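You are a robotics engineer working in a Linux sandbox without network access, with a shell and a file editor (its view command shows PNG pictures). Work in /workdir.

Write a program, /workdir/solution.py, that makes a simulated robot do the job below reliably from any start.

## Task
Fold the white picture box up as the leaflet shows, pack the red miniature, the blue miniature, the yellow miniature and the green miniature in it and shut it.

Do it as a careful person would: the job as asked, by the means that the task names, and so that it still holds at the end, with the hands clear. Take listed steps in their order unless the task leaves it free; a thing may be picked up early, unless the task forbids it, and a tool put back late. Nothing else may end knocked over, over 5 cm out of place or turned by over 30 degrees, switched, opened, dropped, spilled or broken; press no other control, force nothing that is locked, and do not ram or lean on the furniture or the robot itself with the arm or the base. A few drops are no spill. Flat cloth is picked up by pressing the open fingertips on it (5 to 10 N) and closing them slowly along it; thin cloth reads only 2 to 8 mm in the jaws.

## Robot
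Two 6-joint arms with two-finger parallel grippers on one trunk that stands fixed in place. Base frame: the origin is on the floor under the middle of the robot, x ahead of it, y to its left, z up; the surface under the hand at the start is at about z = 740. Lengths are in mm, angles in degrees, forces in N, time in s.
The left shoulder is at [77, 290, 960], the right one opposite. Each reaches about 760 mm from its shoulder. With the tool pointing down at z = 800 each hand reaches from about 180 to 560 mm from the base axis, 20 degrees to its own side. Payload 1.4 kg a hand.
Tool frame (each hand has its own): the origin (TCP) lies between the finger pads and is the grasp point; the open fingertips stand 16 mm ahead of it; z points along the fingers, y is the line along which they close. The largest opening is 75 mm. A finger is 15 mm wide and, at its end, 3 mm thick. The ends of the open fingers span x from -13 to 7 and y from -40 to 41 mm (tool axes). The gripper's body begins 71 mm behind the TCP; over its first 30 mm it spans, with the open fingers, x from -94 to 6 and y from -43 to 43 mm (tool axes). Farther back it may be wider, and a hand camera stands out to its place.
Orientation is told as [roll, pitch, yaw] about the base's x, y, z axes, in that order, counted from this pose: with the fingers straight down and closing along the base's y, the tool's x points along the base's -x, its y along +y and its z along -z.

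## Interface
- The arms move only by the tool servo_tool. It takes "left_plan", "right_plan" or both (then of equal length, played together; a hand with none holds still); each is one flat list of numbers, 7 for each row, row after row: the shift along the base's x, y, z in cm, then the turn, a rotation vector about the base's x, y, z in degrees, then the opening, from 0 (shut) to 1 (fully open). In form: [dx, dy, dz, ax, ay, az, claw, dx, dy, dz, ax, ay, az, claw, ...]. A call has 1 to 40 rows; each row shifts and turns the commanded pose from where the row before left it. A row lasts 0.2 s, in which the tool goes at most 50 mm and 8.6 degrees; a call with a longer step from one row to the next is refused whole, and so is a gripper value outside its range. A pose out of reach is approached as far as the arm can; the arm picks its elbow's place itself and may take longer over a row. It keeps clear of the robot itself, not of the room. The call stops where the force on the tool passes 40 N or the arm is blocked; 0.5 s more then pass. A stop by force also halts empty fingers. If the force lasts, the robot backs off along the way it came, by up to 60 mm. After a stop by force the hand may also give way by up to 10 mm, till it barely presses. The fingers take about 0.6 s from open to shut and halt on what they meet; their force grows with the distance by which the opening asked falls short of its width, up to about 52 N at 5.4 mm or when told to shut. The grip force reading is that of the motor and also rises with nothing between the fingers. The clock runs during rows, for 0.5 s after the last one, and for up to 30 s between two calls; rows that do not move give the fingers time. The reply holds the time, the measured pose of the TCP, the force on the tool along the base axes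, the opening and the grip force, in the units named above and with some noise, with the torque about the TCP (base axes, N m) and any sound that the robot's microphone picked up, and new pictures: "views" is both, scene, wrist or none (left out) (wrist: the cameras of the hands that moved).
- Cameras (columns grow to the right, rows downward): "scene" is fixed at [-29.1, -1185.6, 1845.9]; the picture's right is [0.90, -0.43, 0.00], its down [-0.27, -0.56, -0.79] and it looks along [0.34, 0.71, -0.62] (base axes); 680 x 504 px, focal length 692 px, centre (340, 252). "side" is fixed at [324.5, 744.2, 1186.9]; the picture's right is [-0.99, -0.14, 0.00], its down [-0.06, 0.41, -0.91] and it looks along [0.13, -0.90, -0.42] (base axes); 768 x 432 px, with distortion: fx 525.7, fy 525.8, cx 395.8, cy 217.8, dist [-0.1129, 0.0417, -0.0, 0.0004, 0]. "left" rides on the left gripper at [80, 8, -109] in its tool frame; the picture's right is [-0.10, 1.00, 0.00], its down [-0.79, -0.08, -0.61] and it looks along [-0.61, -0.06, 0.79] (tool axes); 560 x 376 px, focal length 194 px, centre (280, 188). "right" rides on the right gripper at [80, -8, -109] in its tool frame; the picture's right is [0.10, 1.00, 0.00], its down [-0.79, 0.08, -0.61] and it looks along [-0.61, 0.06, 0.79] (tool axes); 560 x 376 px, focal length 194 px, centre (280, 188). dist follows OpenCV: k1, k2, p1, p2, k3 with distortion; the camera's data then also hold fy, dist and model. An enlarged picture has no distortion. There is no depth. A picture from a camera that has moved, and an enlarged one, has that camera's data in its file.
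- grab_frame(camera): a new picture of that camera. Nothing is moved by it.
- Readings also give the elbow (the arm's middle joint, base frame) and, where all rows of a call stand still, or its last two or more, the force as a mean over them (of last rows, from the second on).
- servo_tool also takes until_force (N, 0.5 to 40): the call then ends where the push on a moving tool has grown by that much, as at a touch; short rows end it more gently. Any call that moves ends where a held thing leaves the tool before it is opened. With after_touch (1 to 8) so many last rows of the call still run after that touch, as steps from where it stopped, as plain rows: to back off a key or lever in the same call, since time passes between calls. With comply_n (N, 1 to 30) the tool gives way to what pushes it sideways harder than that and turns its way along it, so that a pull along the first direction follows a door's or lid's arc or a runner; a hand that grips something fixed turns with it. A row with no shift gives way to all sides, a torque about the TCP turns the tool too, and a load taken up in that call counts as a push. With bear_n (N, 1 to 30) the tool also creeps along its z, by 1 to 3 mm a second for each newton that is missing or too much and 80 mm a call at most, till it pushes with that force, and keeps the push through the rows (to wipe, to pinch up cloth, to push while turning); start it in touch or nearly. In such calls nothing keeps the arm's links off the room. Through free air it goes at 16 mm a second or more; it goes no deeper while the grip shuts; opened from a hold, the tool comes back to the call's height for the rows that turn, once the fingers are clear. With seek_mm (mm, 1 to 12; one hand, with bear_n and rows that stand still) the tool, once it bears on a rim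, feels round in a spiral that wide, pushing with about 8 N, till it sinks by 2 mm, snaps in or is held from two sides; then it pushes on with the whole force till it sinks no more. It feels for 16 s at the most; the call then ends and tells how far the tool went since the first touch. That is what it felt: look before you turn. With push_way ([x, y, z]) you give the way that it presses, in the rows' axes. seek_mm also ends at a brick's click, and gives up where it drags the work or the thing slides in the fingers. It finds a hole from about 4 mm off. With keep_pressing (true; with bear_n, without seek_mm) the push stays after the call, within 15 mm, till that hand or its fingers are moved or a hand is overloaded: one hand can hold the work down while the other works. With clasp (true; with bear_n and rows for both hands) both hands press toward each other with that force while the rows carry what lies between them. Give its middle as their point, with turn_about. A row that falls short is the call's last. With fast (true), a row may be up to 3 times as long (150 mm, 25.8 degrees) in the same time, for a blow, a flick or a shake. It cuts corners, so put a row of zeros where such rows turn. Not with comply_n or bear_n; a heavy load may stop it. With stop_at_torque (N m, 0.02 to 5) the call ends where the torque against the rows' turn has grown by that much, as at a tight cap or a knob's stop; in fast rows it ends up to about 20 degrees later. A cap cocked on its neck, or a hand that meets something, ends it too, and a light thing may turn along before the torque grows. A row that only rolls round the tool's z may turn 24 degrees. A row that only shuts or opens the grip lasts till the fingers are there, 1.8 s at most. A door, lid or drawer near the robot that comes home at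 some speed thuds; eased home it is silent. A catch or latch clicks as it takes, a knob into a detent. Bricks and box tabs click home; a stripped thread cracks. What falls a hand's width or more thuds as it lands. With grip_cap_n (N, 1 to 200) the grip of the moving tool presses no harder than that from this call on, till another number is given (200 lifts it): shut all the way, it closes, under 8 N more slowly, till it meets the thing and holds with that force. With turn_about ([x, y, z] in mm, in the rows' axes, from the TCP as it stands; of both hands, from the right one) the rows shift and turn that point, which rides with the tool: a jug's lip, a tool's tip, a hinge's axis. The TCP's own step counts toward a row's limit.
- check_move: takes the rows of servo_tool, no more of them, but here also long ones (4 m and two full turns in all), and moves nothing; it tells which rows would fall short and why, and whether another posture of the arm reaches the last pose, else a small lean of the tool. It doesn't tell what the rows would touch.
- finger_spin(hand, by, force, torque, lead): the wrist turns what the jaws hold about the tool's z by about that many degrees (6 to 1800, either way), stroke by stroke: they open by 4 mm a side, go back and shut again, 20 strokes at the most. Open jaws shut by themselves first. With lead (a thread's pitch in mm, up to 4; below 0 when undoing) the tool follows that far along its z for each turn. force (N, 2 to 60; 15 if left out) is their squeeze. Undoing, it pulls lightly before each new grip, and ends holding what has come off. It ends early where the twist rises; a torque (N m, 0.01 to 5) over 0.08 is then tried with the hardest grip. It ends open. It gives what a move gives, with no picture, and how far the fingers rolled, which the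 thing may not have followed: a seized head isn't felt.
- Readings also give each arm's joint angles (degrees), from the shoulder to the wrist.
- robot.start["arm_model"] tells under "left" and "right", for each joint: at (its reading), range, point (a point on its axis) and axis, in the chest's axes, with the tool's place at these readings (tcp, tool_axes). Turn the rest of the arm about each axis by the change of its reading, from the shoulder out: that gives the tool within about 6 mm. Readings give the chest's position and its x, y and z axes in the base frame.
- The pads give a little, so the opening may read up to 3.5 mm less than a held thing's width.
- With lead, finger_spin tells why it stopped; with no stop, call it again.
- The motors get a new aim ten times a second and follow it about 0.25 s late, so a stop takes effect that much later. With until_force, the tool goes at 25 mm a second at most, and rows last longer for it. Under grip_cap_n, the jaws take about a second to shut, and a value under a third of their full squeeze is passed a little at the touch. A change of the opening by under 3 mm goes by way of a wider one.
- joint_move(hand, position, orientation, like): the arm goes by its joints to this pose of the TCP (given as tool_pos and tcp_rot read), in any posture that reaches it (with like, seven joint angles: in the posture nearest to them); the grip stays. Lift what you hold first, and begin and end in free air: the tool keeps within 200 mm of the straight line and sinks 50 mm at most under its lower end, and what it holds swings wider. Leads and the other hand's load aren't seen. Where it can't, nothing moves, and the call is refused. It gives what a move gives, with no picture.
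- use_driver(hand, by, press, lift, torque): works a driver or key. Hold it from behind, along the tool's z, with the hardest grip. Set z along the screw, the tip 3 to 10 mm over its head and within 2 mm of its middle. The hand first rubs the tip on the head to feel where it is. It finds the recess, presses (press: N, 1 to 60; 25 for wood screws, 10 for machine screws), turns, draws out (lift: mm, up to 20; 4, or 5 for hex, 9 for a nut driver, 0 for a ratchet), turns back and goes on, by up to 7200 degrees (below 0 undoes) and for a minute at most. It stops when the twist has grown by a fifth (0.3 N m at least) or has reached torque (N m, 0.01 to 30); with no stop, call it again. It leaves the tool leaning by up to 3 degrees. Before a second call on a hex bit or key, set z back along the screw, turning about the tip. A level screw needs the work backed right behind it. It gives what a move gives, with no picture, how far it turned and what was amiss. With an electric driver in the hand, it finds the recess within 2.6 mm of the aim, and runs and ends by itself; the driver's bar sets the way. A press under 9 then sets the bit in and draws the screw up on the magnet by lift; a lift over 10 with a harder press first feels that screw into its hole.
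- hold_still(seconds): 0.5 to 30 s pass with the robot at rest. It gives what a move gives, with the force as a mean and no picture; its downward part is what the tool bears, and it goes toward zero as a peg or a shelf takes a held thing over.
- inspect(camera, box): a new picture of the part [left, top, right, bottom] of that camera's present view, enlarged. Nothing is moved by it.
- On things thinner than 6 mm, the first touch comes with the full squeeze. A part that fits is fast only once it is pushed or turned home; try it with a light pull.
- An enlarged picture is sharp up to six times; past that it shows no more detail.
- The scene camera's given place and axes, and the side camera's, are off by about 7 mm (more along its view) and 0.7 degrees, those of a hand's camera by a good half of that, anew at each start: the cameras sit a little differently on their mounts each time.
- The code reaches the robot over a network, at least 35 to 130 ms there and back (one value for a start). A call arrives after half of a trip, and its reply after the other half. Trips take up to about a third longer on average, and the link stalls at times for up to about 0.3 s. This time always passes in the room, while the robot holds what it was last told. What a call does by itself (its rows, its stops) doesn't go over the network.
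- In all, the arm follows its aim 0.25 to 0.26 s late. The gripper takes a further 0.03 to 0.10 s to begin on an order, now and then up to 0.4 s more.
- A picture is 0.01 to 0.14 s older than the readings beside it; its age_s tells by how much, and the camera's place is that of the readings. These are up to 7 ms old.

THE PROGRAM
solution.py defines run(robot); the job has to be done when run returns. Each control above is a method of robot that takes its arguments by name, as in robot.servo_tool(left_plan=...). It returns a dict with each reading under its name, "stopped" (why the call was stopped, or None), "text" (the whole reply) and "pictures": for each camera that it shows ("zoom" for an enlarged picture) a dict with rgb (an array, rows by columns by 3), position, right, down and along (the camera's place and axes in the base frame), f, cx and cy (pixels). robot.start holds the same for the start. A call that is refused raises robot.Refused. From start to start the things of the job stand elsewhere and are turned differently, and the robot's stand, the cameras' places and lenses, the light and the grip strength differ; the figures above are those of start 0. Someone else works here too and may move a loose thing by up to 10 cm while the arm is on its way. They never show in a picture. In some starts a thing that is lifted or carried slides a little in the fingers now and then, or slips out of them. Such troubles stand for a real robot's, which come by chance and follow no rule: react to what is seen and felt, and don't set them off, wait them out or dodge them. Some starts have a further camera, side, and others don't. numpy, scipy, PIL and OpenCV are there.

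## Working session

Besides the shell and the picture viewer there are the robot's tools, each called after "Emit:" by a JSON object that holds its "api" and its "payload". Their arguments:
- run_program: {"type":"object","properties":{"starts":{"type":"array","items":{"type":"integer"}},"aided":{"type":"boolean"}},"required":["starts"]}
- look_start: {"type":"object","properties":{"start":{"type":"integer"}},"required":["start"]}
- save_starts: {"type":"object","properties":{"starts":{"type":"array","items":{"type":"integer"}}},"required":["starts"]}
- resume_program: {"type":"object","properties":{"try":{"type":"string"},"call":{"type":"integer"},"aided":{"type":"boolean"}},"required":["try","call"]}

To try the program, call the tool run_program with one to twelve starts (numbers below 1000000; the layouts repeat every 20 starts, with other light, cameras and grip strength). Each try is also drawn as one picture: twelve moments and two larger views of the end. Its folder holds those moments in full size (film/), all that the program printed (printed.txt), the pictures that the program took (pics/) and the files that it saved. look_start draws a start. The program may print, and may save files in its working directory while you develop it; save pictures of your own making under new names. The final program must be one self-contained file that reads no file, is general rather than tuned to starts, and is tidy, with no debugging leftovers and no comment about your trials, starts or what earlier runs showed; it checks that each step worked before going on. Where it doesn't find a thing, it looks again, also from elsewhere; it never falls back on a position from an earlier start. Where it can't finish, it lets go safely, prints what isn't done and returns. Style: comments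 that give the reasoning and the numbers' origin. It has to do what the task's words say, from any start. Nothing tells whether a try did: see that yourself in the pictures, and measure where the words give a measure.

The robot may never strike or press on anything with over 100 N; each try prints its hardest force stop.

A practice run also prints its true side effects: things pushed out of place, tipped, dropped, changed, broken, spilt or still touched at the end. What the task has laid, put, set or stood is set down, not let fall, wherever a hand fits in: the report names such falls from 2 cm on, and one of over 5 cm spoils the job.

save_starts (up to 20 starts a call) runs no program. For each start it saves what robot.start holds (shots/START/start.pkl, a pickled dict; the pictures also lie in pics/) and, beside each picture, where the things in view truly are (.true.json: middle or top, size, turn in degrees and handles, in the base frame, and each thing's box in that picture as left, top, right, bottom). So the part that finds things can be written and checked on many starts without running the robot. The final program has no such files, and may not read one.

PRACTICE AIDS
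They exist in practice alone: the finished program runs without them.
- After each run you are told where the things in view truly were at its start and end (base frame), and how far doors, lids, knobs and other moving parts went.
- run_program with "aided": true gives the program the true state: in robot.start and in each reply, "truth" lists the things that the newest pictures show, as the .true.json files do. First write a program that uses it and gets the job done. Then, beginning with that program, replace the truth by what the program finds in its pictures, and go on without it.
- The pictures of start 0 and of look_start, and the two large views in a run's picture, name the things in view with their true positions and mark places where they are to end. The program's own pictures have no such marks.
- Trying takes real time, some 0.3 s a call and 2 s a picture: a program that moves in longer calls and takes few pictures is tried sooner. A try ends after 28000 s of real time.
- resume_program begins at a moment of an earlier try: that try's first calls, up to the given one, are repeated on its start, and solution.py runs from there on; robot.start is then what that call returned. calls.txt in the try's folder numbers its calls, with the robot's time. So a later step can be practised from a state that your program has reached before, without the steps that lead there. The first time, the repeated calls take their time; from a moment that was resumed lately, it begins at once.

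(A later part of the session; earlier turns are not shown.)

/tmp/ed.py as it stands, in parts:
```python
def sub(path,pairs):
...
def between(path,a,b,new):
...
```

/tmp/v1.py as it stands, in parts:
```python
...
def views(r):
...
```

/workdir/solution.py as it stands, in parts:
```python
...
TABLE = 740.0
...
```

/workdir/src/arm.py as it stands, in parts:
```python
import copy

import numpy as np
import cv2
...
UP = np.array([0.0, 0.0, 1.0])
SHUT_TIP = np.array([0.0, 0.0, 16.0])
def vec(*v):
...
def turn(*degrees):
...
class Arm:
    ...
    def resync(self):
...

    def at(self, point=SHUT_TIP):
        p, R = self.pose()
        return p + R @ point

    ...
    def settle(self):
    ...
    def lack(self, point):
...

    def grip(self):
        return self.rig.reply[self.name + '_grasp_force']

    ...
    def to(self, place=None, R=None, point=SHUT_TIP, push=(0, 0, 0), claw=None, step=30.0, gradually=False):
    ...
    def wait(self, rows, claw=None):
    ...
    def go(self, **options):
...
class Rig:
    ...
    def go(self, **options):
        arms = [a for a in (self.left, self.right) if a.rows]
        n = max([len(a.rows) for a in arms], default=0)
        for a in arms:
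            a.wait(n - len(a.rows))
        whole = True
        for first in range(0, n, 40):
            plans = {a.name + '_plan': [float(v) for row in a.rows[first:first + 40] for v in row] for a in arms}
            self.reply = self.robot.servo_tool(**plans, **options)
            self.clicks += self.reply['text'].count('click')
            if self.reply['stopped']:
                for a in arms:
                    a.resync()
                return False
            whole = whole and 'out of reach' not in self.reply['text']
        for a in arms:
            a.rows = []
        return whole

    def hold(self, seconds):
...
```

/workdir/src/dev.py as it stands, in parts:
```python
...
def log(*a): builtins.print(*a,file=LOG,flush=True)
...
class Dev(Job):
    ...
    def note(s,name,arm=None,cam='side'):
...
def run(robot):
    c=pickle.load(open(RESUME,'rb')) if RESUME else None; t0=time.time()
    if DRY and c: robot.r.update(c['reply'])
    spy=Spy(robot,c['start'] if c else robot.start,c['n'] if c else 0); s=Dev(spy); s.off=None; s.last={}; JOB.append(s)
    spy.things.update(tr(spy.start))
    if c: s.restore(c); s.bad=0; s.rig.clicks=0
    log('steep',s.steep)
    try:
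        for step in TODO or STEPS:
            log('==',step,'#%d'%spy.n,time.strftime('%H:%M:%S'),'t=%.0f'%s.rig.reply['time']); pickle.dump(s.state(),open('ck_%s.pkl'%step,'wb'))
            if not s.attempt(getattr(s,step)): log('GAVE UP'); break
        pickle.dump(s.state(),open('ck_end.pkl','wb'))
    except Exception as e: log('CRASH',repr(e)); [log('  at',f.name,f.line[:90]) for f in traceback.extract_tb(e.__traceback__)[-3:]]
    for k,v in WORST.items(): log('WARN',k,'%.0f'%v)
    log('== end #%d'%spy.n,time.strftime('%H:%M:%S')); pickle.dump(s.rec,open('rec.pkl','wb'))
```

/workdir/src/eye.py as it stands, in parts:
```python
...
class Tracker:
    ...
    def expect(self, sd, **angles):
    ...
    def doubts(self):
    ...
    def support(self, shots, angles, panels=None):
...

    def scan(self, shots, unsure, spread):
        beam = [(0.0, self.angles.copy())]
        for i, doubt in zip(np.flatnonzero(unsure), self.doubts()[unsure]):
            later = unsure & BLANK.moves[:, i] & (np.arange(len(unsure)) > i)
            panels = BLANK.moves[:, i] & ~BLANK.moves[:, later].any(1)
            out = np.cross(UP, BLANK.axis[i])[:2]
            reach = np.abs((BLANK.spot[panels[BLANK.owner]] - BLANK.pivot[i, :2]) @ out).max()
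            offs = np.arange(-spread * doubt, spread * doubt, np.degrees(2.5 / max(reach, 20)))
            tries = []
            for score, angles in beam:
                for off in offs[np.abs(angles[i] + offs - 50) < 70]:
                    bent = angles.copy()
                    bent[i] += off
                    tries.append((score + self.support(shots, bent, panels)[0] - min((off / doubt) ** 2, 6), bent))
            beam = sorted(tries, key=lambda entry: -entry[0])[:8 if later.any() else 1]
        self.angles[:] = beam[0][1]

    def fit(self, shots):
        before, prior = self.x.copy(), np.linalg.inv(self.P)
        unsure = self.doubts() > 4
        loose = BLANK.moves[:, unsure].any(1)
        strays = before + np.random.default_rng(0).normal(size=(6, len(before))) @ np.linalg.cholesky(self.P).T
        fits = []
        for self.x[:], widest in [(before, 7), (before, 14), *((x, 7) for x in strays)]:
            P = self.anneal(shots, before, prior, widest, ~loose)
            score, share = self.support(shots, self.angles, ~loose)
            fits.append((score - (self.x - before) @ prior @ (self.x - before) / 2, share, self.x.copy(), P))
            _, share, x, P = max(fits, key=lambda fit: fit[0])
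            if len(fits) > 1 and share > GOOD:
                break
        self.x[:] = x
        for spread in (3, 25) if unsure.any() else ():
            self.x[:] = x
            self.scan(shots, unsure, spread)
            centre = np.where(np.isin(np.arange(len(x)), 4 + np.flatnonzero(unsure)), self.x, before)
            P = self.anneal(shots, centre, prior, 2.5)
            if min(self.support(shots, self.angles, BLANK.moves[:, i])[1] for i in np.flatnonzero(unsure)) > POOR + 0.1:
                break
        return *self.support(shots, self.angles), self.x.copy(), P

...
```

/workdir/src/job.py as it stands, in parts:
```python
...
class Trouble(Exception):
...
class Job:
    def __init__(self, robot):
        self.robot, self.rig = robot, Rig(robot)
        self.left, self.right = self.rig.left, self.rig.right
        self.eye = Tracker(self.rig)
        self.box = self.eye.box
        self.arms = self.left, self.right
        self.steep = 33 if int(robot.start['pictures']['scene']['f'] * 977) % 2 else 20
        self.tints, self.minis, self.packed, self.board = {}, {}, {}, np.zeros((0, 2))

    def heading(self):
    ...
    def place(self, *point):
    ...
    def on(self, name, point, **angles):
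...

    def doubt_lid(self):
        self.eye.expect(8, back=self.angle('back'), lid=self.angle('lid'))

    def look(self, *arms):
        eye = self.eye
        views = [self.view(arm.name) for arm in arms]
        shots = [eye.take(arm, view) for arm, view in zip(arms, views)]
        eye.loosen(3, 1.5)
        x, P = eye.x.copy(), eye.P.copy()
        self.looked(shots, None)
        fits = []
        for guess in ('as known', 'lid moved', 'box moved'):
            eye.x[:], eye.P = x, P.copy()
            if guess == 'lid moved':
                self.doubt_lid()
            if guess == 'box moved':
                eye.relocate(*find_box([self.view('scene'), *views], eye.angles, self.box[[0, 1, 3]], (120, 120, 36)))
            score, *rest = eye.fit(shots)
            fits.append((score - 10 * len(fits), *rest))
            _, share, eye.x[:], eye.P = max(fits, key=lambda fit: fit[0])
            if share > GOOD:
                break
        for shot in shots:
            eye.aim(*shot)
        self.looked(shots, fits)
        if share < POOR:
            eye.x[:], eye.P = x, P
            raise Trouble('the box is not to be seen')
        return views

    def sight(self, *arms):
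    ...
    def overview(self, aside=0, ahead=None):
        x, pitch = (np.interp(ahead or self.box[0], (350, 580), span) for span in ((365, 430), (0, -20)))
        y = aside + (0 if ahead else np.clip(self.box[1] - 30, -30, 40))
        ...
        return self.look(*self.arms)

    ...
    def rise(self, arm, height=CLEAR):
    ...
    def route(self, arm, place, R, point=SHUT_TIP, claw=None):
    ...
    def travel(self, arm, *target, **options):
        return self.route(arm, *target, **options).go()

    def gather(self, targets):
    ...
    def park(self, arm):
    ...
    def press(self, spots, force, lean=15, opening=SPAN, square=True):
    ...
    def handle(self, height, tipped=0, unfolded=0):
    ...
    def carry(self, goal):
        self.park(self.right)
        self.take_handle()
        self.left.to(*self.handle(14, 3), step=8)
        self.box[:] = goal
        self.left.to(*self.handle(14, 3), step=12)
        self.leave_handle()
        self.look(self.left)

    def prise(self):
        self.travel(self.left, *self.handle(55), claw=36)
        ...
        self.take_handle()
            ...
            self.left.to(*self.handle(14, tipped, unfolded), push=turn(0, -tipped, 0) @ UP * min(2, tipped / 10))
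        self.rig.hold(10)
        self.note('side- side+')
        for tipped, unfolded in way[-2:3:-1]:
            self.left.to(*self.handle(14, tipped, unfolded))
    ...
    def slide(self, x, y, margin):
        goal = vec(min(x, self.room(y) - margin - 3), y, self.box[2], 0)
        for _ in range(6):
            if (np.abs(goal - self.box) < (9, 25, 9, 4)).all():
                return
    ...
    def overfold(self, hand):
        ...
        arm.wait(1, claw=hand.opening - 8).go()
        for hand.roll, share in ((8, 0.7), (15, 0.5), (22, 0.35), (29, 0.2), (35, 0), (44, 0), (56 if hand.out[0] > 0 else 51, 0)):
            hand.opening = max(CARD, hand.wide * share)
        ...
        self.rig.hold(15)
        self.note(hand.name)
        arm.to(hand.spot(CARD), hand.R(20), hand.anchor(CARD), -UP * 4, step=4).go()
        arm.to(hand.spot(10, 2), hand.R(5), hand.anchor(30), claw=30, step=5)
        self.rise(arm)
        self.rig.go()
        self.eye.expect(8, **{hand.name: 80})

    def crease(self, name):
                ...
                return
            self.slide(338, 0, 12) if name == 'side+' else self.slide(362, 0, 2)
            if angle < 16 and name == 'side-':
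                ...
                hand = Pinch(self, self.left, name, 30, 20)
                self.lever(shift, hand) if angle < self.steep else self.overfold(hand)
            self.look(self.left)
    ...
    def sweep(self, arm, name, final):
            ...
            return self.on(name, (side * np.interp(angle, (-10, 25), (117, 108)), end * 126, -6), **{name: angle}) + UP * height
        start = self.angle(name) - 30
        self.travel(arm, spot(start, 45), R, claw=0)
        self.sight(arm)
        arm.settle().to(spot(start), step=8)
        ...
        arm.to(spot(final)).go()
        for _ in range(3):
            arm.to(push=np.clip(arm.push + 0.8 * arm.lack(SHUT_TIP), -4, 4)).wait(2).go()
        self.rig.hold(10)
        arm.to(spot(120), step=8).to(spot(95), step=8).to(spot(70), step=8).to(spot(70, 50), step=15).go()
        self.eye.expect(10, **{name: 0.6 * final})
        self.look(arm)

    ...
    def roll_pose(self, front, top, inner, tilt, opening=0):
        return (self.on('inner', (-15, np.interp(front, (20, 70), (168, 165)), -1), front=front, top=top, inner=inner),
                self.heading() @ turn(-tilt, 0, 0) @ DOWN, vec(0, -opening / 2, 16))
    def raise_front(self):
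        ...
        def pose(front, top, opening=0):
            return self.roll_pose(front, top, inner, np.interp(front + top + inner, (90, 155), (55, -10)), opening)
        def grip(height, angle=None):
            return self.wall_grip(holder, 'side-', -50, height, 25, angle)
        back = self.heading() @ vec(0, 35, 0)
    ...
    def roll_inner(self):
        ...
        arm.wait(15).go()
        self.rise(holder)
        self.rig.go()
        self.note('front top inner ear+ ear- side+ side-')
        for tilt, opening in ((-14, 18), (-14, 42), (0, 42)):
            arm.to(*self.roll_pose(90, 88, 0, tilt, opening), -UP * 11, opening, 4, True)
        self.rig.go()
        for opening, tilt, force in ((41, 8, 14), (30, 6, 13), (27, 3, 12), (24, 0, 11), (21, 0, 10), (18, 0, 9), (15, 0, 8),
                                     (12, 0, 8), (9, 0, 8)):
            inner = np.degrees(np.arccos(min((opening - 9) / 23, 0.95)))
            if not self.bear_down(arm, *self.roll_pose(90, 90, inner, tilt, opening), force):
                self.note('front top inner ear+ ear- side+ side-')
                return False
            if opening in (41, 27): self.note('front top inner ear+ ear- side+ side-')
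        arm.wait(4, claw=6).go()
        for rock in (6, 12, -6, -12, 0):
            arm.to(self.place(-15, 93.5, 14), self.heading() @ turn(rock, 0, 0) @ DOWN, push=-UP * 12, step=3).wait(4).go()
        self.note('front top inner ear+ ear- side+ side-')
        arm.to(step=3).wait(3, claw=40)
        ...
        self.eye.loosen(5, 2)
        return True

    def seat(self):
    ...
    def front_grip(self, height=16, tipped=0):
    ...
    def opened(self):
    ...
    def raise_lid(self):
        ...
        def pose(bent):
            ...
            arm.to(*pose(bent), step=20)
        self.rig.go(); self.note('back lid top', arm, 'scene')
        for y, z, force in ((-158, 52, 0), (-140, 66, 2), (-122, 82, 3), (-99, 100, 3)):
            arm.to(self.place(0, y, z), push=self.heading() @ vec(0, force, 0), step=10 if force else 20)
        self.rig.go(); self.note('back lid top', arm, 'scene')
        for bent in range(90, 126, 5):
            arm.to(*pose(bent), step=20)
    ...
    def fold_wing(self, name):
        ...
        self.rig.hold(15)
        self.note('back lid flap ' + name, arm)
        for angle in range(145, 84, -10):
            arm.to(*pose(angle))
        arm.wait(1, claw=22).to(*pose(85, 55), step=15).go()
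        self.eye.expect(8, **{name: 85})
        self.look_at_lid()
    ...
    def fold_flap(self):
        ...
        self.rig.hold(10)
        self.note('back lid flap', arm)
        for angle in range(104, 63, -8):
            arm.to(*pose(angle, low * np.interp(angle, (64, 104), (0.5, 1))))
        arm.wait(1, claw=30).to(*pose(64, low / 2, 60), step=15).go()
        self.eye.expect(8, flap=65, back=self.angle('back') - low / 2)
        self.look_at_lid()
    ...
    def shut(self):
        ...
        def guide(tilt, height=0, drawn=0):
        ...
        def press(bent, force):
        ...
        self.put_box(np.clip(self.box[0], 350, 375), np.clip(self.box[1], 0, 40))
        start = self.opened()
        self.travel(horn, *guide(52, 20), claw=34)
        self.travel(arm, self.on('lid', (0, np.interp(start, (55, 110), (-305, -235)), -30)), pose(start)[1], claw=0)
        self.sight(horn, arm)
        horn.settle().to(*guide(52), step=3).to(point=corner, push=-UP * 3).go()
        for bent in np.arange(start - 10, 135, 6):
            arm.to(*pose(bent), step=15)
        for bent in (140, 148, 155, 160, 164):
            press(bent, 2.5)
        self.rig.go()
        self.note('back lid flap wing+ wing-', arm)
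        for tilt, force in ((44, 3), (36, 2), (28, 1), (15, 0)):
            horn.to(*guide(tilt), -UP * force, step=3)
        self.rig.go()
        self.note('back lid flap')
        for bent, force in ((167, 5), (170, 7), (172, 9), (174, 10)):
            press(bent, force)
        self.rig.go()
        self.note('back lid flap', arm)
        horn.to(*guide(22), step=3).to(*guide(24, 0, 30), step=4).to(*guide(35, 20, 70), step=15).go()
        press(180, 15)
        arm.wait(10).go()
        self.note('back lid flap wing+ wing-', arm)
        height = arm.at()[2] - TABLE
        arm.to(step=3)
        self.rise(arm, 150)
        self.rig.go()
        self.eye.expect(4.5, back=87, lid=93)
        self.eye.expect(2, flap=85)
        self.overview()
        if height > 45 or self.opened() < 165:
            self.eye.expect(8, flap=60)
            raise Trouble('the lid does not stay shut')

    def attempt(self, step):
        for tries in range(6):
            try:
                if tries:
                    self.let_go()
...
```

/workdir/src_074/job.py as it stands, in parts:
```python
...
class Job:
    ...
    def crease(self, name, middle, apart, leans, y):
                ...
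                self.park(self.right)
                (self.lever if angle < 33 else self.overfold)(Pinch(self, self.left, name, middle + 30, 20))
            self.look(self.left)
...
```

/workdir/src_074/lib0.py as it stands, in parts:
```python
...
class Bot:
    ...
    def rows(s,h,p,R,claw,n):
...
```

```bash
cd /workdir; cp -r src src_075
cat > /tmp/e3.py <<'E'
exec(open('/tmp/ed.py').read())
sub('arm.py',[("import copy\n","import copy\nimport re\n"),
("        whole = True\n",""),
("""            whole = whole and 'out of reach' not in self.reply['text']
""","""            last = re.search(r'row (\\d+): the arm would meet', self.reply['text'])
            if last:
                for a in arms:
                    a.drop(a.rows[first + int(last[1]):])
                return False
"""),("        return whole\n","        return True\n"),
("    def at(self, point=SHUT_TIP):","""    def drop(self, rows):
        for row in rows[::-1]:
            self.command = self.command[0] - 10 * vec(*row[:3]), turn(row[3:6]).T @ self.command[1]
        self.rows = []

    def at(self, point=SHUT_TIP):""")])
sub('eye.py',[("""                    tries.append((score + self.support(shots, bent, panels)[0] - min((off / doubt) ** 2, 6), bent))
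""","""                    support = self.support(shots, bent, panels)[0]
                    if abs(off) <= 3 * doubt or support > 10:
                        tries.append((score + support - min((off / doubt) ** 2, 6), bent))
"""),
("            offs = np.arange(-spread * doubt, spread * doubt, np.degrees(2.5 / max(reach, 20)))\n",
 "            span = 120 if widely and doubt > 9 else 3 * doubt\n            offs = np.arange(-span, span, np.degrees(2.5 / max(reach, 20)))\n"),
("def scan(self, shots, unsure, spread):","def scan(self, shots, unsure, widely):"),
("        for spread in (3, 25) if unsure.any() else ():","        for widely in (False, True)[:int(unsure.any()) + int(self.doubts().max() > 9)]:"),
("self.scan(shots, unsure, spread)","self.scan(shots, unsure, widely)"),
("offs[np.abs(angles[i] + offs - 50) < 70]","offs[np.abs(angles[i] + offs - 45) < 80]"),
])
sub('job.py',[
("        self.steep = 33 if int(robot.start['pictures']['scene']['f'] * 977) % 2 else 20\n",""),("angle < self.steep","angle < 33"),
("(56 if hand.out[0] > 0 else 51, 0)","(51, 0)"),
("""    def doubt_lid(self):
        self.eye.expect(8, back""","""    def doubt_lid(self, by=8):
        self.eye.expect(by, back"""),
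("""            if guess == 'lid moved':
                self.doubt_lid()""","""            if guess == 'lid moved':
                self.doubt_lid(10)"""),
("((365, 430), (0, -20))","((365, 430), (-7, -20))"),
("""        return self.route(arm, *target, **options).go()
""","""        for _ in range(3):
            if self.route(arm, *target, **options).go():
                return
            arm.resync()
        raise Trouble('the %s arm is held up' % arm.name)
"""),
("self.slide(338, 0, 12)","self.slide(338, 0, 24)"),
("""        for _ in range(6):
            if (np.abs(goal - self.box) < (9, 25, 9, 4)).all():""","""        for tries in range(6):
            if (np.abs(goal - self.box) < (8 + 2 * tries, 25, 9, 4 + tries / 2)).all():"""),
("""        self.left.to(*self.handle(14, 3), step=12)
""","""        self.left.to(*self.handle(14, 3), step=12).go()
        self.left.insist(2)
"""),
("""        for _ in range(3):
            arm.to(push=np.clip(arm.push + 0.8 * arm.lack(SHUT_TIP), -4, 4)).wait(2).go()
""","        arm.insist(3)\n"),
("""        self.note(hand.name)
""","""        self.note(hand.name)
        folded = arm.opening() > 1
"""),
("        self.eye.expect(8, **{hand.name: 80})","        self.eye.expect(*((4.5,) if folded else (12,)), **{hand.name: 82 if folded else start})"),
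("""        start = self.angle(name) - 30
""","""        start = self.angle(name) - 30
        self.eye.expect(6, **{name: self.angle(name)})
"""),
("self.on('inner', (-15, np.interp","self.on('inner', (0, np.interp"),
("self.place(-15, 93.5, 14)","self.place(0, 93.5, 14)"),
("(90, 155), (55, -10))","(90, 155), (55, -6))"),
("'side-', -50, height, 25, angle","'side-', -55, height, 32, angle"),
("""        self.rise(holder)
        self.rig.go()
        self.note('front top inner ear+ ear- side+ side-')
        for tilt, opening in ((-14, 18), (-14, 42), (0, 42)):
            arm.to(*self.roll_pose(90, 88, 0, tilt, opening), -UP * 11, opening, 4, True)
        self.rig.go()
        for opening, tilt, force in ((41, 8, 14), (30, 6, 13), (27, 3, 12), (24, 0, 11), (21, 0, 10), (18, 0, 9), (15, 0, 8),
                                     (12, 0, 8), (9, 0, 8)):
            inner = np.degrees(np.arccos(min((opening - 9) / 23, 0.95)))
""","""        self.rise(holder)
        holder.to(holder.at() * (1, 1, 0) + (0, -70, TABLE + 90)).go()
        self.note('front top inner ear+ ear- side+ side-')
        inward = self.heading() @ vec(0, -1.5, -8)
        for top, tilt, opening in ((68, -7, 18), (68, -7, 43), (72, 14, 43), (78, 13, 34)):
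            arm.to(*self.roll_pose(90, top, 8, tilt, opening), inward, opening, 4, True).go()
            if top > 70: self.note('front top inner ear+ ear- side+ side-')
        for opening, tilt, force in ((31, 9, 14), (27, 4, 12), (24, 0, 11), (21, 0, 10), (18, 0, 9), (15, 0, 8), (12, 0, 8), (9, 0, 8)):
            inner = np.degrees(np.arccos((opening - 9) / 23))
"""),
("if opening in (41, 27)","if opening in (31, 27)"),
("""        arm.wait(4, claw=6).go()
""","""        arm.wait(4, claw=6).go()
        if arm.opening() < 7.3:
            return False
"""),
("""        for y, z, force in ((-158, 52, 0), (-140, 66, 2), (-122, 82, 3), (-99, 100, 3)):
            arm.to(self.place(0, y, z), push=self.heading() @ vec(0, force, 0), step=10 if force else 20)
        self.rig.go(); self.note('back lid top', arm, 'scene')
""","""        for y, z, force in ((-155, 47, 0), (-139, 53, 3), (-116, 58, 5), (-96, 59, 5)):
            arm.to(self.place(0, y, z), push=self.heading() @ vec(0, force, force / 5), step=8 if force else 20)
        self.rig.hold(10); self.note('back lid top', arm, 'scene')
"""),
("        self.rig.go(); self.note('back lid top', arm, 'scene')\n",""),
("""        self.rig.hold(10)
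        self.note('back lid flap top', arm, 'scene')
""","        self.rig.hold(3)\n"),
("""        self.note('back lid flap ' + name, arm)
""","""        self.note('back lid flap ' + name, arm)
        folded = arm.opening() > 1
"""),
("self.eye.expect(8, **{name: 85})","self.eye.expect(2 if folded else 12, **{name: 86 if folded else 45})"),
("""        self.note('back lid flap', arm)
        for angle in range(104""","""        self.note('back lid flap', arm)
        folded = arm.opening() > 1
        for angle in range(104"""),
("self.eye.expect(8, flap=65, back=self.angle('back') - low / 2)","self.eye.expect(3 if folded else 12, flap=65 if folded else 30, back=self.angle('back') - low / 2)"),
("""        self.park(self.right)
        self.travel(self.left, *self.front_grip(60)""","""        self.park(self.right)
        self.eye.expect(1, front=90, top=90, inner=90)
        self.travel(self.left, *self.front_grip(60)"""),
])
sub('arm.py',[("    def grip(self):","""    def insist(self, times):
        for _ in range(times):
            self.to(push=np.clip(self.push + 0.8 * self.lack(SHUT_TIP), -4, 4)).wait(2).go()

    def grip(self):""")])
sub('job.py',[("self.eye.expect(*((4.5,) if folded else (12,)), **","self.eye.expect(4.5 if folded else 12, **")])
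between('job.py','        start = self.opened()\n        self.travel(horn','    def attempt(','''        start = self.opened()
        self.travel(horn, *guide(52, 20), claw=34)
        self.travel(arm, self.on('lid', (0, np.interp(start, (55, 110), (-305, -235)), -30)), pose(start)[1], claw=0)
        self.sight(horn, arm)
        horn.settle().to(*guide(52), step=3).to(point=corner, push=-UP * 3).go()
        for bent in np.arange(start - 10, 135, 6):
            arm.to(*pose(bent), step=15)
        for bent in (140, 148, 155, 160, 164):
            press(bent, 2.5)
        smooth = self.rig.go()
        self.note('back lid flap wing+ wing-', arm)
        if smooth:
            for tilt, force in ((44, 3), (36, 2), (28, 1), (15, 0)):
                horn.to(*guide(tilt), -UP * force, step=3)
            self.rig.go()
            for bent, force in ((167, 5), (170, 7), (172, 9), (174, 10)):
                press(bent, force)
            smooth = self.rig.go()
            self.note('back lid flap', arm)
        horn.to(*guide(22), step=3).to(*guide(24, 0, 30), step=4).to(*guide(35, 20, 70), step=15).go()
        if smooth:
            press(180, 15)
            smooth = arm.wait(10).go() and 32 < arm.at()[2] - TABLE < 46
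            self.note('back lid flap wing+ wing-', arm)
        arm.to(step=3)
        self.rise(arm, 150 if smooth else 260)
        self.rig.go()
        if smooth:
            self.eye.expect(4.5, back=87, lid=93)
            self.eye.expect(2, flap=85)
        else:
            self.eye.expect(10, back=45, lid=40)
        self.overview()
        if self.opened() < 165:
            self.eye.expect(8, flap=60)
            raise Trouble('the lid does not stay shut')

''')
sub('dev.py',[("    log('steep',s.steep)\n","")])
E
python3 /tmp/e3.py; cat > src/x.py <<'E'

def _tour(s):
    for x in (290,350,400,450):
        for y in (-100,0,200):
            s.box[:2]=x,y
            for aside in (0,110,-110):
                for ahead in (None,580):
                    try: s.overview(aside,ahead)
                    except Unreachable as e: log('TROUBLE',x,y,aside,ahead,e)
Dev.tour=_tour
E
./mk 4 | grep -v lever | tail -5; sed -i "s/^RESUME=.*/RESUME=None; TODO=['locate','tour']/" solution.py; python3 dry.py 4; grep -E "TROUBLE|CRASH|WARN|ROUTE" /tmp/dry/log.txt | head
```

```text
dry ok
  at troubled if s.bad>MAXBAD: raise RuntimeError('enough')
WARN ('armcard', 'right', ('fold_flap',)) -22
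WARN ('armcard', 'right', ('shut',)) -27
WARN ('armcard', 'right', ('shut', 'press')) -24
dry ok
TROUBLE 290 -100 -110 None joints [43. 44. 41. 90. 95. 43.]
TROUBLE 290 0 -110 None joints [43. 44. 41. 90. 95. 43.]
TROUBLE 290 200 110 None joints [44. 48. 34. 93. 95. 44.]
TROUBLE 350 -100 -110 None joints [43. 44. 41. 90. 95. 43.]
TROUBLE 350 0 -110 None joints [43. 44. 41. 90. 95. 43.]
TROUBLE 350 200 110 None joints [44. 48. 34. 93. 95. 44.]
TROUBLE 400 -100 -110 None joints [43. 45. 40. 88. 97. 43.]
TROUBLE 400 0 -110 None joints [43. 45. 40. 88. 97. 43.]
TROUBLE 400 200 110 None joints [44. 49. 33. 92. 97. 44.]
TROUBLE 450 -100 -110 None joints [43. 45. 39. 86. 99. 42.]
```

```bash
cd /workdir && wc -l src/*.py && cat mk && cat dryall && cat sum && cat lg
```

```text
   314 src/arm.py
   188 src/box.py
   106 src/dev.py
    60 src/dev_old.py
    56 src/e_ear.py
    55 src/e_fold.py
    95 src/e_ratchet.py
   204 src/eye.py
    88 src/find.py
   966 src/job.py
    69 src/lib0.py
    10 src/x.py
  2211 total
#!/bin/bash
# ./mk START [RUN CKPT [steps...]]   builds the dev solution (optionally resuming) and dry-runs it
cd /workdir; S=$1; R=None; T='[]'
if [ -n "$2" ]; then D=$(ls -d runs/$2*_start$S | tail -1); R="'/workdir/$D/ck_$3.pkl'"; C=$3; shift 3; T=$(python3 -c "import sys;print(sys.argv[1:])" "$@"); [ "$T" = '[]' ] && T="STEPS[STEPS.index('$C'):]"
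python3 -c "import pickle;print('resume try','$(basename $D)','call',pickle.load(open($R,'rb'))['n'])"; fi
(cat src/arm.py src/box.py src/eye.py src/find.py src/job.py src/dev.py; [ -f src/x.py ] && cat src/x.py; echo "RESUME=$R; TODO=$T") > solution.py
python3 dry.py $((S%20)) 2>&1 | tail -4; grep -v ' push (' /tmp/dry/log.txt | grep -v "^==" | tail -12 | cut -c1-170
#!/bin/bash
cd /workdir; for n in ${@:-$(seq 0 19)}; do python3 dry.py $n >/dev/null 2>&1 || echo "$n failed"; grep -E "TROUBLE|CRASH|ROUTE|WARN|GAVE|  at " /tmp/dry/log.txt | grep -v -E "gap.*'lever'|armcard.*fold_flap|stand.*grip_edge.* 15[5-9]" | uniq | cut -c1-150 | sed "s/^/$n: /" | head -7; echo -n "$n:" $(grep PICK /tmp/dry/log.txt | cut -c8- | sed "s/eft//;s/ight//") " | "; done
#!/usr/bin/env python3
import sys,glob,re,pickle,os
for d in sorted(glob.glob('/workdir/runs/%s_start*'%sys.argv[1]),key=lambda d:int(d.split('start')[-1])):
    try: L=open(d+'/log.txt').read()
    except: print(d,'no log'); continue
    st=re.findall(r'== (\w+) #\d+ \S+ t=(\d+)',L); n=d.split('start')[-1]
    print(n,'last',st[-1],'|',' '.join('%s%d'%(a[0].replace('fold_','')[:5],int(b[1])-int(a[1])) for a,b in zip(st[3:],st[4:])),'| stops',len(re.findall('limit at|blocked',L)),'OOR',L.count('OOR'),'ERR',L.count('ERR'))
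    tr=re.findall(r"(?:TROUBLE (#\d+)|CRASH) \w+\((.{0,60}?)\)",L)
    if tr: print('    ','; '.join(a+b for a,b in tr)[:330])
#!/bin/bash
# ./lg START [from-regex [to-regex]]  (first range only)
cd /workdir; awk -v a="${2:-.}" -v b="${3:-NEVER}" 'on&&$0~b{print;exit} $0~a{on=1} on' $(./last $1)/log.txt | sed 's/the held thing left the tool/HL/; s/ (left hand)/L/; s/ (right hand)/R/; s/  */ /g' | grep -v -E '^ >> [0-9]+ row [0-9]+[LR]: HL|^v[0-9]+ #[0-9]+ [lr]+ 0.[7-9][0-9] \([-0-9 ]*\) $' | cut -c1-${W:-200}
```

```bash
cd /workdir && cat src/arm.py
```

```text
import copy
import re

import numpy as np
import cv2
from scipy.spatial.transform import Rotation

DOWN = np.diag([-1.0, 1.0, -1.0])
JOINTS = [0, 1, 3, 4, 5, 6]
FRICTION = np.array([0.26, 0.68, 0.48, 0.47, 0.41, 0.35])
SAG = np.array([0.04, -0.40, 0.20, -0.08, -0.06, 0.09])
BACKLASH = np.array([0.15, 0.06, 0.04, 0.06, 0.05, 0.03])
STIFFNESS = np.array([80.0, 80.0, 80.0, 10.0, 10.0, 10.0])
FINGER_BALLS = [(0, 2, 10, 6), (-8, 4, -10, 12), (-13, 10, -42, 19), (-50, 8, -50, 19), (-13, 10, -78, 20),
                (-75, 10, -78, 20)]
HAND_BALLS = [(-45, 0, -85, 34), (-45, 0, -115, 34), (0, 0, -125, 12), (25, 0, -125, 12), (50, 0, -125, 12),
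              (85, 0, -118, 22)]
SPAN = 75.0
UP = np.array([0.0, 0.0, 1.0])
SHUT_TIP = np.array([0.0, 0.0, 16.0])


def vec(*v):
    return np.array(v, float)


def turn(*degrees):
    return cv2.Rodrigues(np.radians(np.array(degrees, float).ravel()))[0]


def turn_of(R):
    return np.degrees(cv2.Rodrigues(R)[0].ravel())


def gap(a, b):
    return (np.linalg.norm(a[:, None, :3] - b[:, :3], axis=2) - a[:, 3:] - b[:, 3]).min()


class Unreachable(Exception):
    pass


class Chain:
    def __init__(self, model, chest):
        self.at = np.array(model['at'])[JOINTS]
        self.points = np.array(model['point'])[JOINTS] + chest
        axes = np.array(model['axis'])[JOINTS]
        self.axes = axes / np.linalg.norm(axes, axis=1)[:, None]
        self.limits = np.array(model['range'])[JOINTS]
        self.tcp = np.array(model['tcp']) + chest
        self.tool = Rotation.from_matrix(np.array(model['tool_axes']).T).as_matrix()
        self.wrist = self.tool.T @ (self.points[4] - self.tcp)

    def frames(self, q):
        R, t = np.eye(3), np.zeros(3)
        axes, points = np.empty((6, 3)), np.empty((6, 3))
        for i in range(6):
            axes[i], points[i] = R @ self.axes[i], R @ self.points[i] + t
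            R = R @ turn(self.axes[i] * (q[i] - self.at[i]))
            t = points[i] - R @ self.points[i]
        return R @ self.tcp + t, R @ self.tool, axes, points

    def pose(self, q):
        return self.frames(q)[:2]

    def solve(self, p, R, q):
        q = np.array(q, float)
        for _ in range(40):
            now, Rnow, axes, points = self.frames(q)
            miss = np.r_[p - now, np.radians(turn_of(R @ Rnow.T)) * 200]
            if np.abs(miss).max() < 0.02:
                return q
            J = np.vstack([np.cross(axes, now - points).T, axes.T * 200])
            step = np.degrees(np.linalg.solve(J.T @ J + 25 * np.eye(6), J.T @ miss))
            q += step * min(1.0, 25 / np.abs(step).max())
        raise Unreachable('no posture for %s' % np.round(p))

    def inverse(self, p, R):
        wrist = p + R @ self.wrist
        away = wrist - self.points[0]
        home = self.tcp + self.tool @ self.wrist - self.points[0]
        bearing = np.degrees(np.arctan2(away[1], away[0]) - np.arctan2(home[1], home[0]))
        q = vec(self.at[0] + bearing * np.sign(self.axes[0][2]), 30, 70, 60, 90, 0)
        _, R0, axes, _ = self.frames(q)
        q[5] = np.clip(turn_of(R @ R0.T) @ axes[5], -118, 118)
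        q = self.solve(p, R, q)
        q[5] = (q[5] + 180) % 360 - 180
        if self.room(q) < 2:
            raise Unreachable('joints %s' % np.round(q))
        return q

    def balls(self, q, opening):
        p, R, _, joints = self.frames(q)
        hand = [(x, side * (opening / 2 + y), z, r) for side in (1, -1) for x, y, z, r in FINGER_BALLS] + HAND_BALLS
        hand = np.array(hand, float)
        hand[:, :3] = hand[:, :3] @ R.T + p
        arm = [[*joints[4], 47], [*joints[3], 55]]
        arm += [[*(joints[3] + (joints[2] - joints[3]) * s), 38] for s in np.linspace(0.2, 1, 6)]
        return np.vstack([hand, arm])

    def room(self, q):
        return min((q - self.limits[:, 0]).min(), (self.limits[:, 1] - q).min())


class Arm:
    def __init__(self, rig, name):
        self.rig, self.name, self.own = rig, name, 1 if name == 'left' else -1
        self.chain = Chain(rig.reply['arm_model'][name], np.array(rig.reply['chest position']))
        self.claw = min(SPAN, rig.reply[name + '_opening'])
        self.error = lambda q: np.zeros(6)
        self.slip = np.zeros(6)
        self.resync()

    def reading(self):
        r = self.rig.reply
        R = Rotation.from_euler('xyz', r[self.name + '_tcp_rot'], degrees=True).as_matrix() @ DOWN
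        return np.array(r[self.name + '_tool_pos']), R

    def joints(self):
        return self.chain.solve(*self.reading(), np.array(self.rig.reply[self.name + '_joint angles'])[JOINTS])

    def true(self, q):
        return q + self.error(q) - BACKLASH * self.slip

    def pose(self):
        return self.chain.pose(self.true(self.joints()))

    def goal(self):
        return self.chain.pose(self.true(self.q))

    def resync(self):
        self.command = self.reading()
        self.q = self.joints()
        self.push = np.zeros(3)
        self.rows = []

    def drop(self, rows):
        for row in rows[::-1]:
            self.command = self.command[0] - 10 * vec(*row[:3]), turn(row[3:6]).T @ self.command[1]
        self.rows = []

    def at(self, point=SHUT_TIP):
        p, R = self.pose()
        return p + R @ point

    def opening(self):
        return self.rig.reply[self.name + '_opening']

    def settle(self):
        p, R = self.chain.pose(self.joints())
        wanted, Rwanted = self.chain.pose(self.q)
        self.command = self.command[0] + p - wanted, self.command[1] @ Rwanted.T @ R
        return self

    def lack(self, point):
        p, R, axes, points = self.chain.frames(self.joints())
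        wanted, Rwanted = self.chain.pose(self.q)
        J = np.cross(axes, p + R @ point - points).T
        give = J / STIFFNESS @ J.T / 1000 + np.eye(3)
        return np.linalg.solve(give, wanted + Rwanted @ point - p - R @ point)

    def insist(self, times):
        for _ in range(times):
            self.to(push=np.clip(self.push + 0.8 * self.lack(SHUT_TIP), -4, 4)).wait(2).go()

    def grip(self):
        return self.rig.reply[self.name + '_grasp_force']

    def force(self):
        return np.array(self.rig.reply[self.name + '_force'])

    def add(self, p, R, point, push, claw):
        before = self.true(self.q)
        wanted = self.chain.solve(p, R, before)
        self.slip = np.clip(self.slip + (wanted - before) / 0.12, -1, 1)
        q = self.q + wanted - before
        q += wanted - self.true(q)
        _, _, axes, points = self.chain.frames(q)
        torque = np.cross(axes, p + R @ point - points) @ push / 1000
        aim = q + SAG + FRICTION * self.slip + np.degrees(torque / STIFFNESS)
        if self.chain.room(aim) < 0.5:
            raise Unreachable('%s joints %s' % (self.name, np.round(aim)))
        cp, cR = self.chain.pose(aim)
        shift, swing = cp - self.command[0], turn_of(cR @ self.command[1].T)
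        n = int(max(np.linalg.norm(shift) / 48, np.linalg.norm(swing) / 8.4)) + 1
        self.rows += [[*(shift / 10 / n), *(swing / n), np.clip(claw / SPAN, 0, 1)]] * n
        self.command, self.q, self.push, self.claw = (cp, cR), q, push, claw
        self.rig.planned(self, q, aim)

    def to(self, place=None, R=None, point=SHUT_TIP, push=(0, 0, 0), claw=None, step=30.0, gradually=False):
        p0, R0 = self.goal()
        start = p0 + R0 @ point
        place = start if place is None else np.asarray(place, float)
        R = R0 if R is None else R
        swing = turn_of(R @ R0.T)
        push0, push = self.push, np.asarray(push, float)
        claw0, claw = self.claw, self.claw if claw is None else claw
        n = int(max(np.linalg.norm(place - start) / step, np.linalg.norm(swing) / min(7.0, step),
                    np.linalg.norm(push - push0) / 4)) + 1
        for s in np.arange(1, n + 1) / n:
            Rs = turn(swing * s) @ R0
            self.add(start + (place - start) * s - Rs @ point, Rs, point, push0 + (push - push0) * s,
                     claw0 + (claw - claw0) * s if gradually else claw)
        return self

    def posture(self, place, R, point=SHUT_TIP):
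        p = np.asarray(place, float) - R @ point
        return self.chain.inverse(p, R)

    def swing(self, q1, claw):
        q0 = self.true(self.q)
        reach = np.linalg.norm(self.chain.pose(q1)[0] - self.goal()[0])
        n = int(max(np.abs(q1 - q0).max() / 5.0, reach / 35)) + 1
        for s in np.arange(1, n + 1) / n:
            self.add(*self.chain.pose(q0 + (q1 - q0) * s), SHUT_TIP, np.zeros(3), claw)
        return self

    def wait(self, rows, claw=None):
        self.claw = self.claw if claw is None else claw
        self.rows += [[0, 0, 0, 0, 0, 0, np.clip(self.claw / SPAN, 0, 1)]] * rows
        return self

    def go(self, **options):
        return self.rig.go(**options)


class Rig:
    def __init__(self, robot):
        self.robot, self.reply, self.clicks = robot, robot.start, 0
        self.left, self.right = Arm(self, 'left'), Arm(self, 'right')

    def go(self, **options):
        arms = [a for a in (self.left, self.right) if a.rows]
        n = max([len(a.rows) for a in arms], default=0)
        for a in arms:
            a.wait(n - len(a.rows))
        for first in range(0, n, 40):
            plans = {a.name + '_plan': [float(v) for row in a.rows[first:first + 40] for v in row] for a in arms}
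            self.reply = self.robot.servo_tool(**plans, **options)
            self.clicks += self.reply['text'].count('click')
            if self.reply['stopped']:
                for a in arms:
                    a.resync()
                return False
            last = re.search(r'row (\d+): the arm would meet', self.reply['text'])
            if last:
                for a in arms:
                    a.drop(a.rows[first + int(last[1]):])
                return False
        for a in arms:
            a.rows = []
        return True

    def hold(self, seconds):
        self.go()
        self.reply = self.robot.hold_still(seconds=seconds)

    def planned(self, arm, q, aim):
        pass


MARGINS = vec(25, 50, 40, 170, -640)
SWEEP = vec(6, 6, 5, 3.5, 3, 1.8)


class Route:
    def __init__(self, arm, other, things, opening):
        self.arm, self.things, self.opening = arm, things, opening
        self.other = other.chain.balls(other.true(other.q), other.claw)

    def clearance(self, q):
        balls = self.arm.chain.balls(q, self.opening)
        x, bottom = balls[:, 0], balls[:, 2] - balls[:, 3]
        return vec(gap(balls[:20], self.things), gap(balls, self.other), bottom.min() - TABLE,
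                   (x - balls[:, 3] + np.maximum(0, bottom - 880) * 2)[:20].min(), -(x + balls[:, 3]).max())

    def slack(self, path, ends, enough):
        worst = 0.0
        for a, b in zip(path, path[1:]):
            n = int(np.linalg.norm((b - a) * SWEEP) / 18) + 1
            for q in np.linspace(a, b, n + 1)[1:]:
                needs = [clear - 4 + 0.1 * np.linalg.norm((q - end) * SWEEP) for end, clear in ends]
                worst = min(worst, (self.clearance(q) - np.min([MARGINS, *needs], 0)).min())
                if worst < enough:
                    return worst
        return worst

    def find(self, goal):
        chain, start = self.arm.chain, self.arm.true(self.arm.q)
        ends = [(q, self.clearance(q)) for q in (start, goal)]
        chance = np.random.default_rng(0)
        def stray(q, size):
            return np.clip(q + chance.normal(size=6) * size / SWEEP, chain.limits[:, 0] + 6, chain.limits[:, 1] - 6)
        def backed(q, by):
            p, R = chain.pose(q)
            try:
                return stray(chain.solve(p - R[:, 2] * by / 2 + (0, 0, by / 2), R, q), 0)
            except Unreachable:
                return q
        paths = [[start, goal]]
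        for by in (25, 50, 90):
            first, last = backed(start, by), backed(goal, by)
            paths += [[start, first, goal], [start, last, goal], [start, first, last, goal]]
            paths += [[start, first, stray((first + last) / 2, size), last, goal] for size in np.linspace(30, 140, 60)]
        paths.sort(key=lambda path: np.linalg.norm(np.diff(path, axis=0) * SWEEP, axis=1).sum())
        best, most = None, -np.inf
        for path in paths:
            slack = self.slack(path, ends, most)
            if slack > most:
                best, most = path, slack
            if most >= 0:
                break
        self.most = most
        return best[1:]
```

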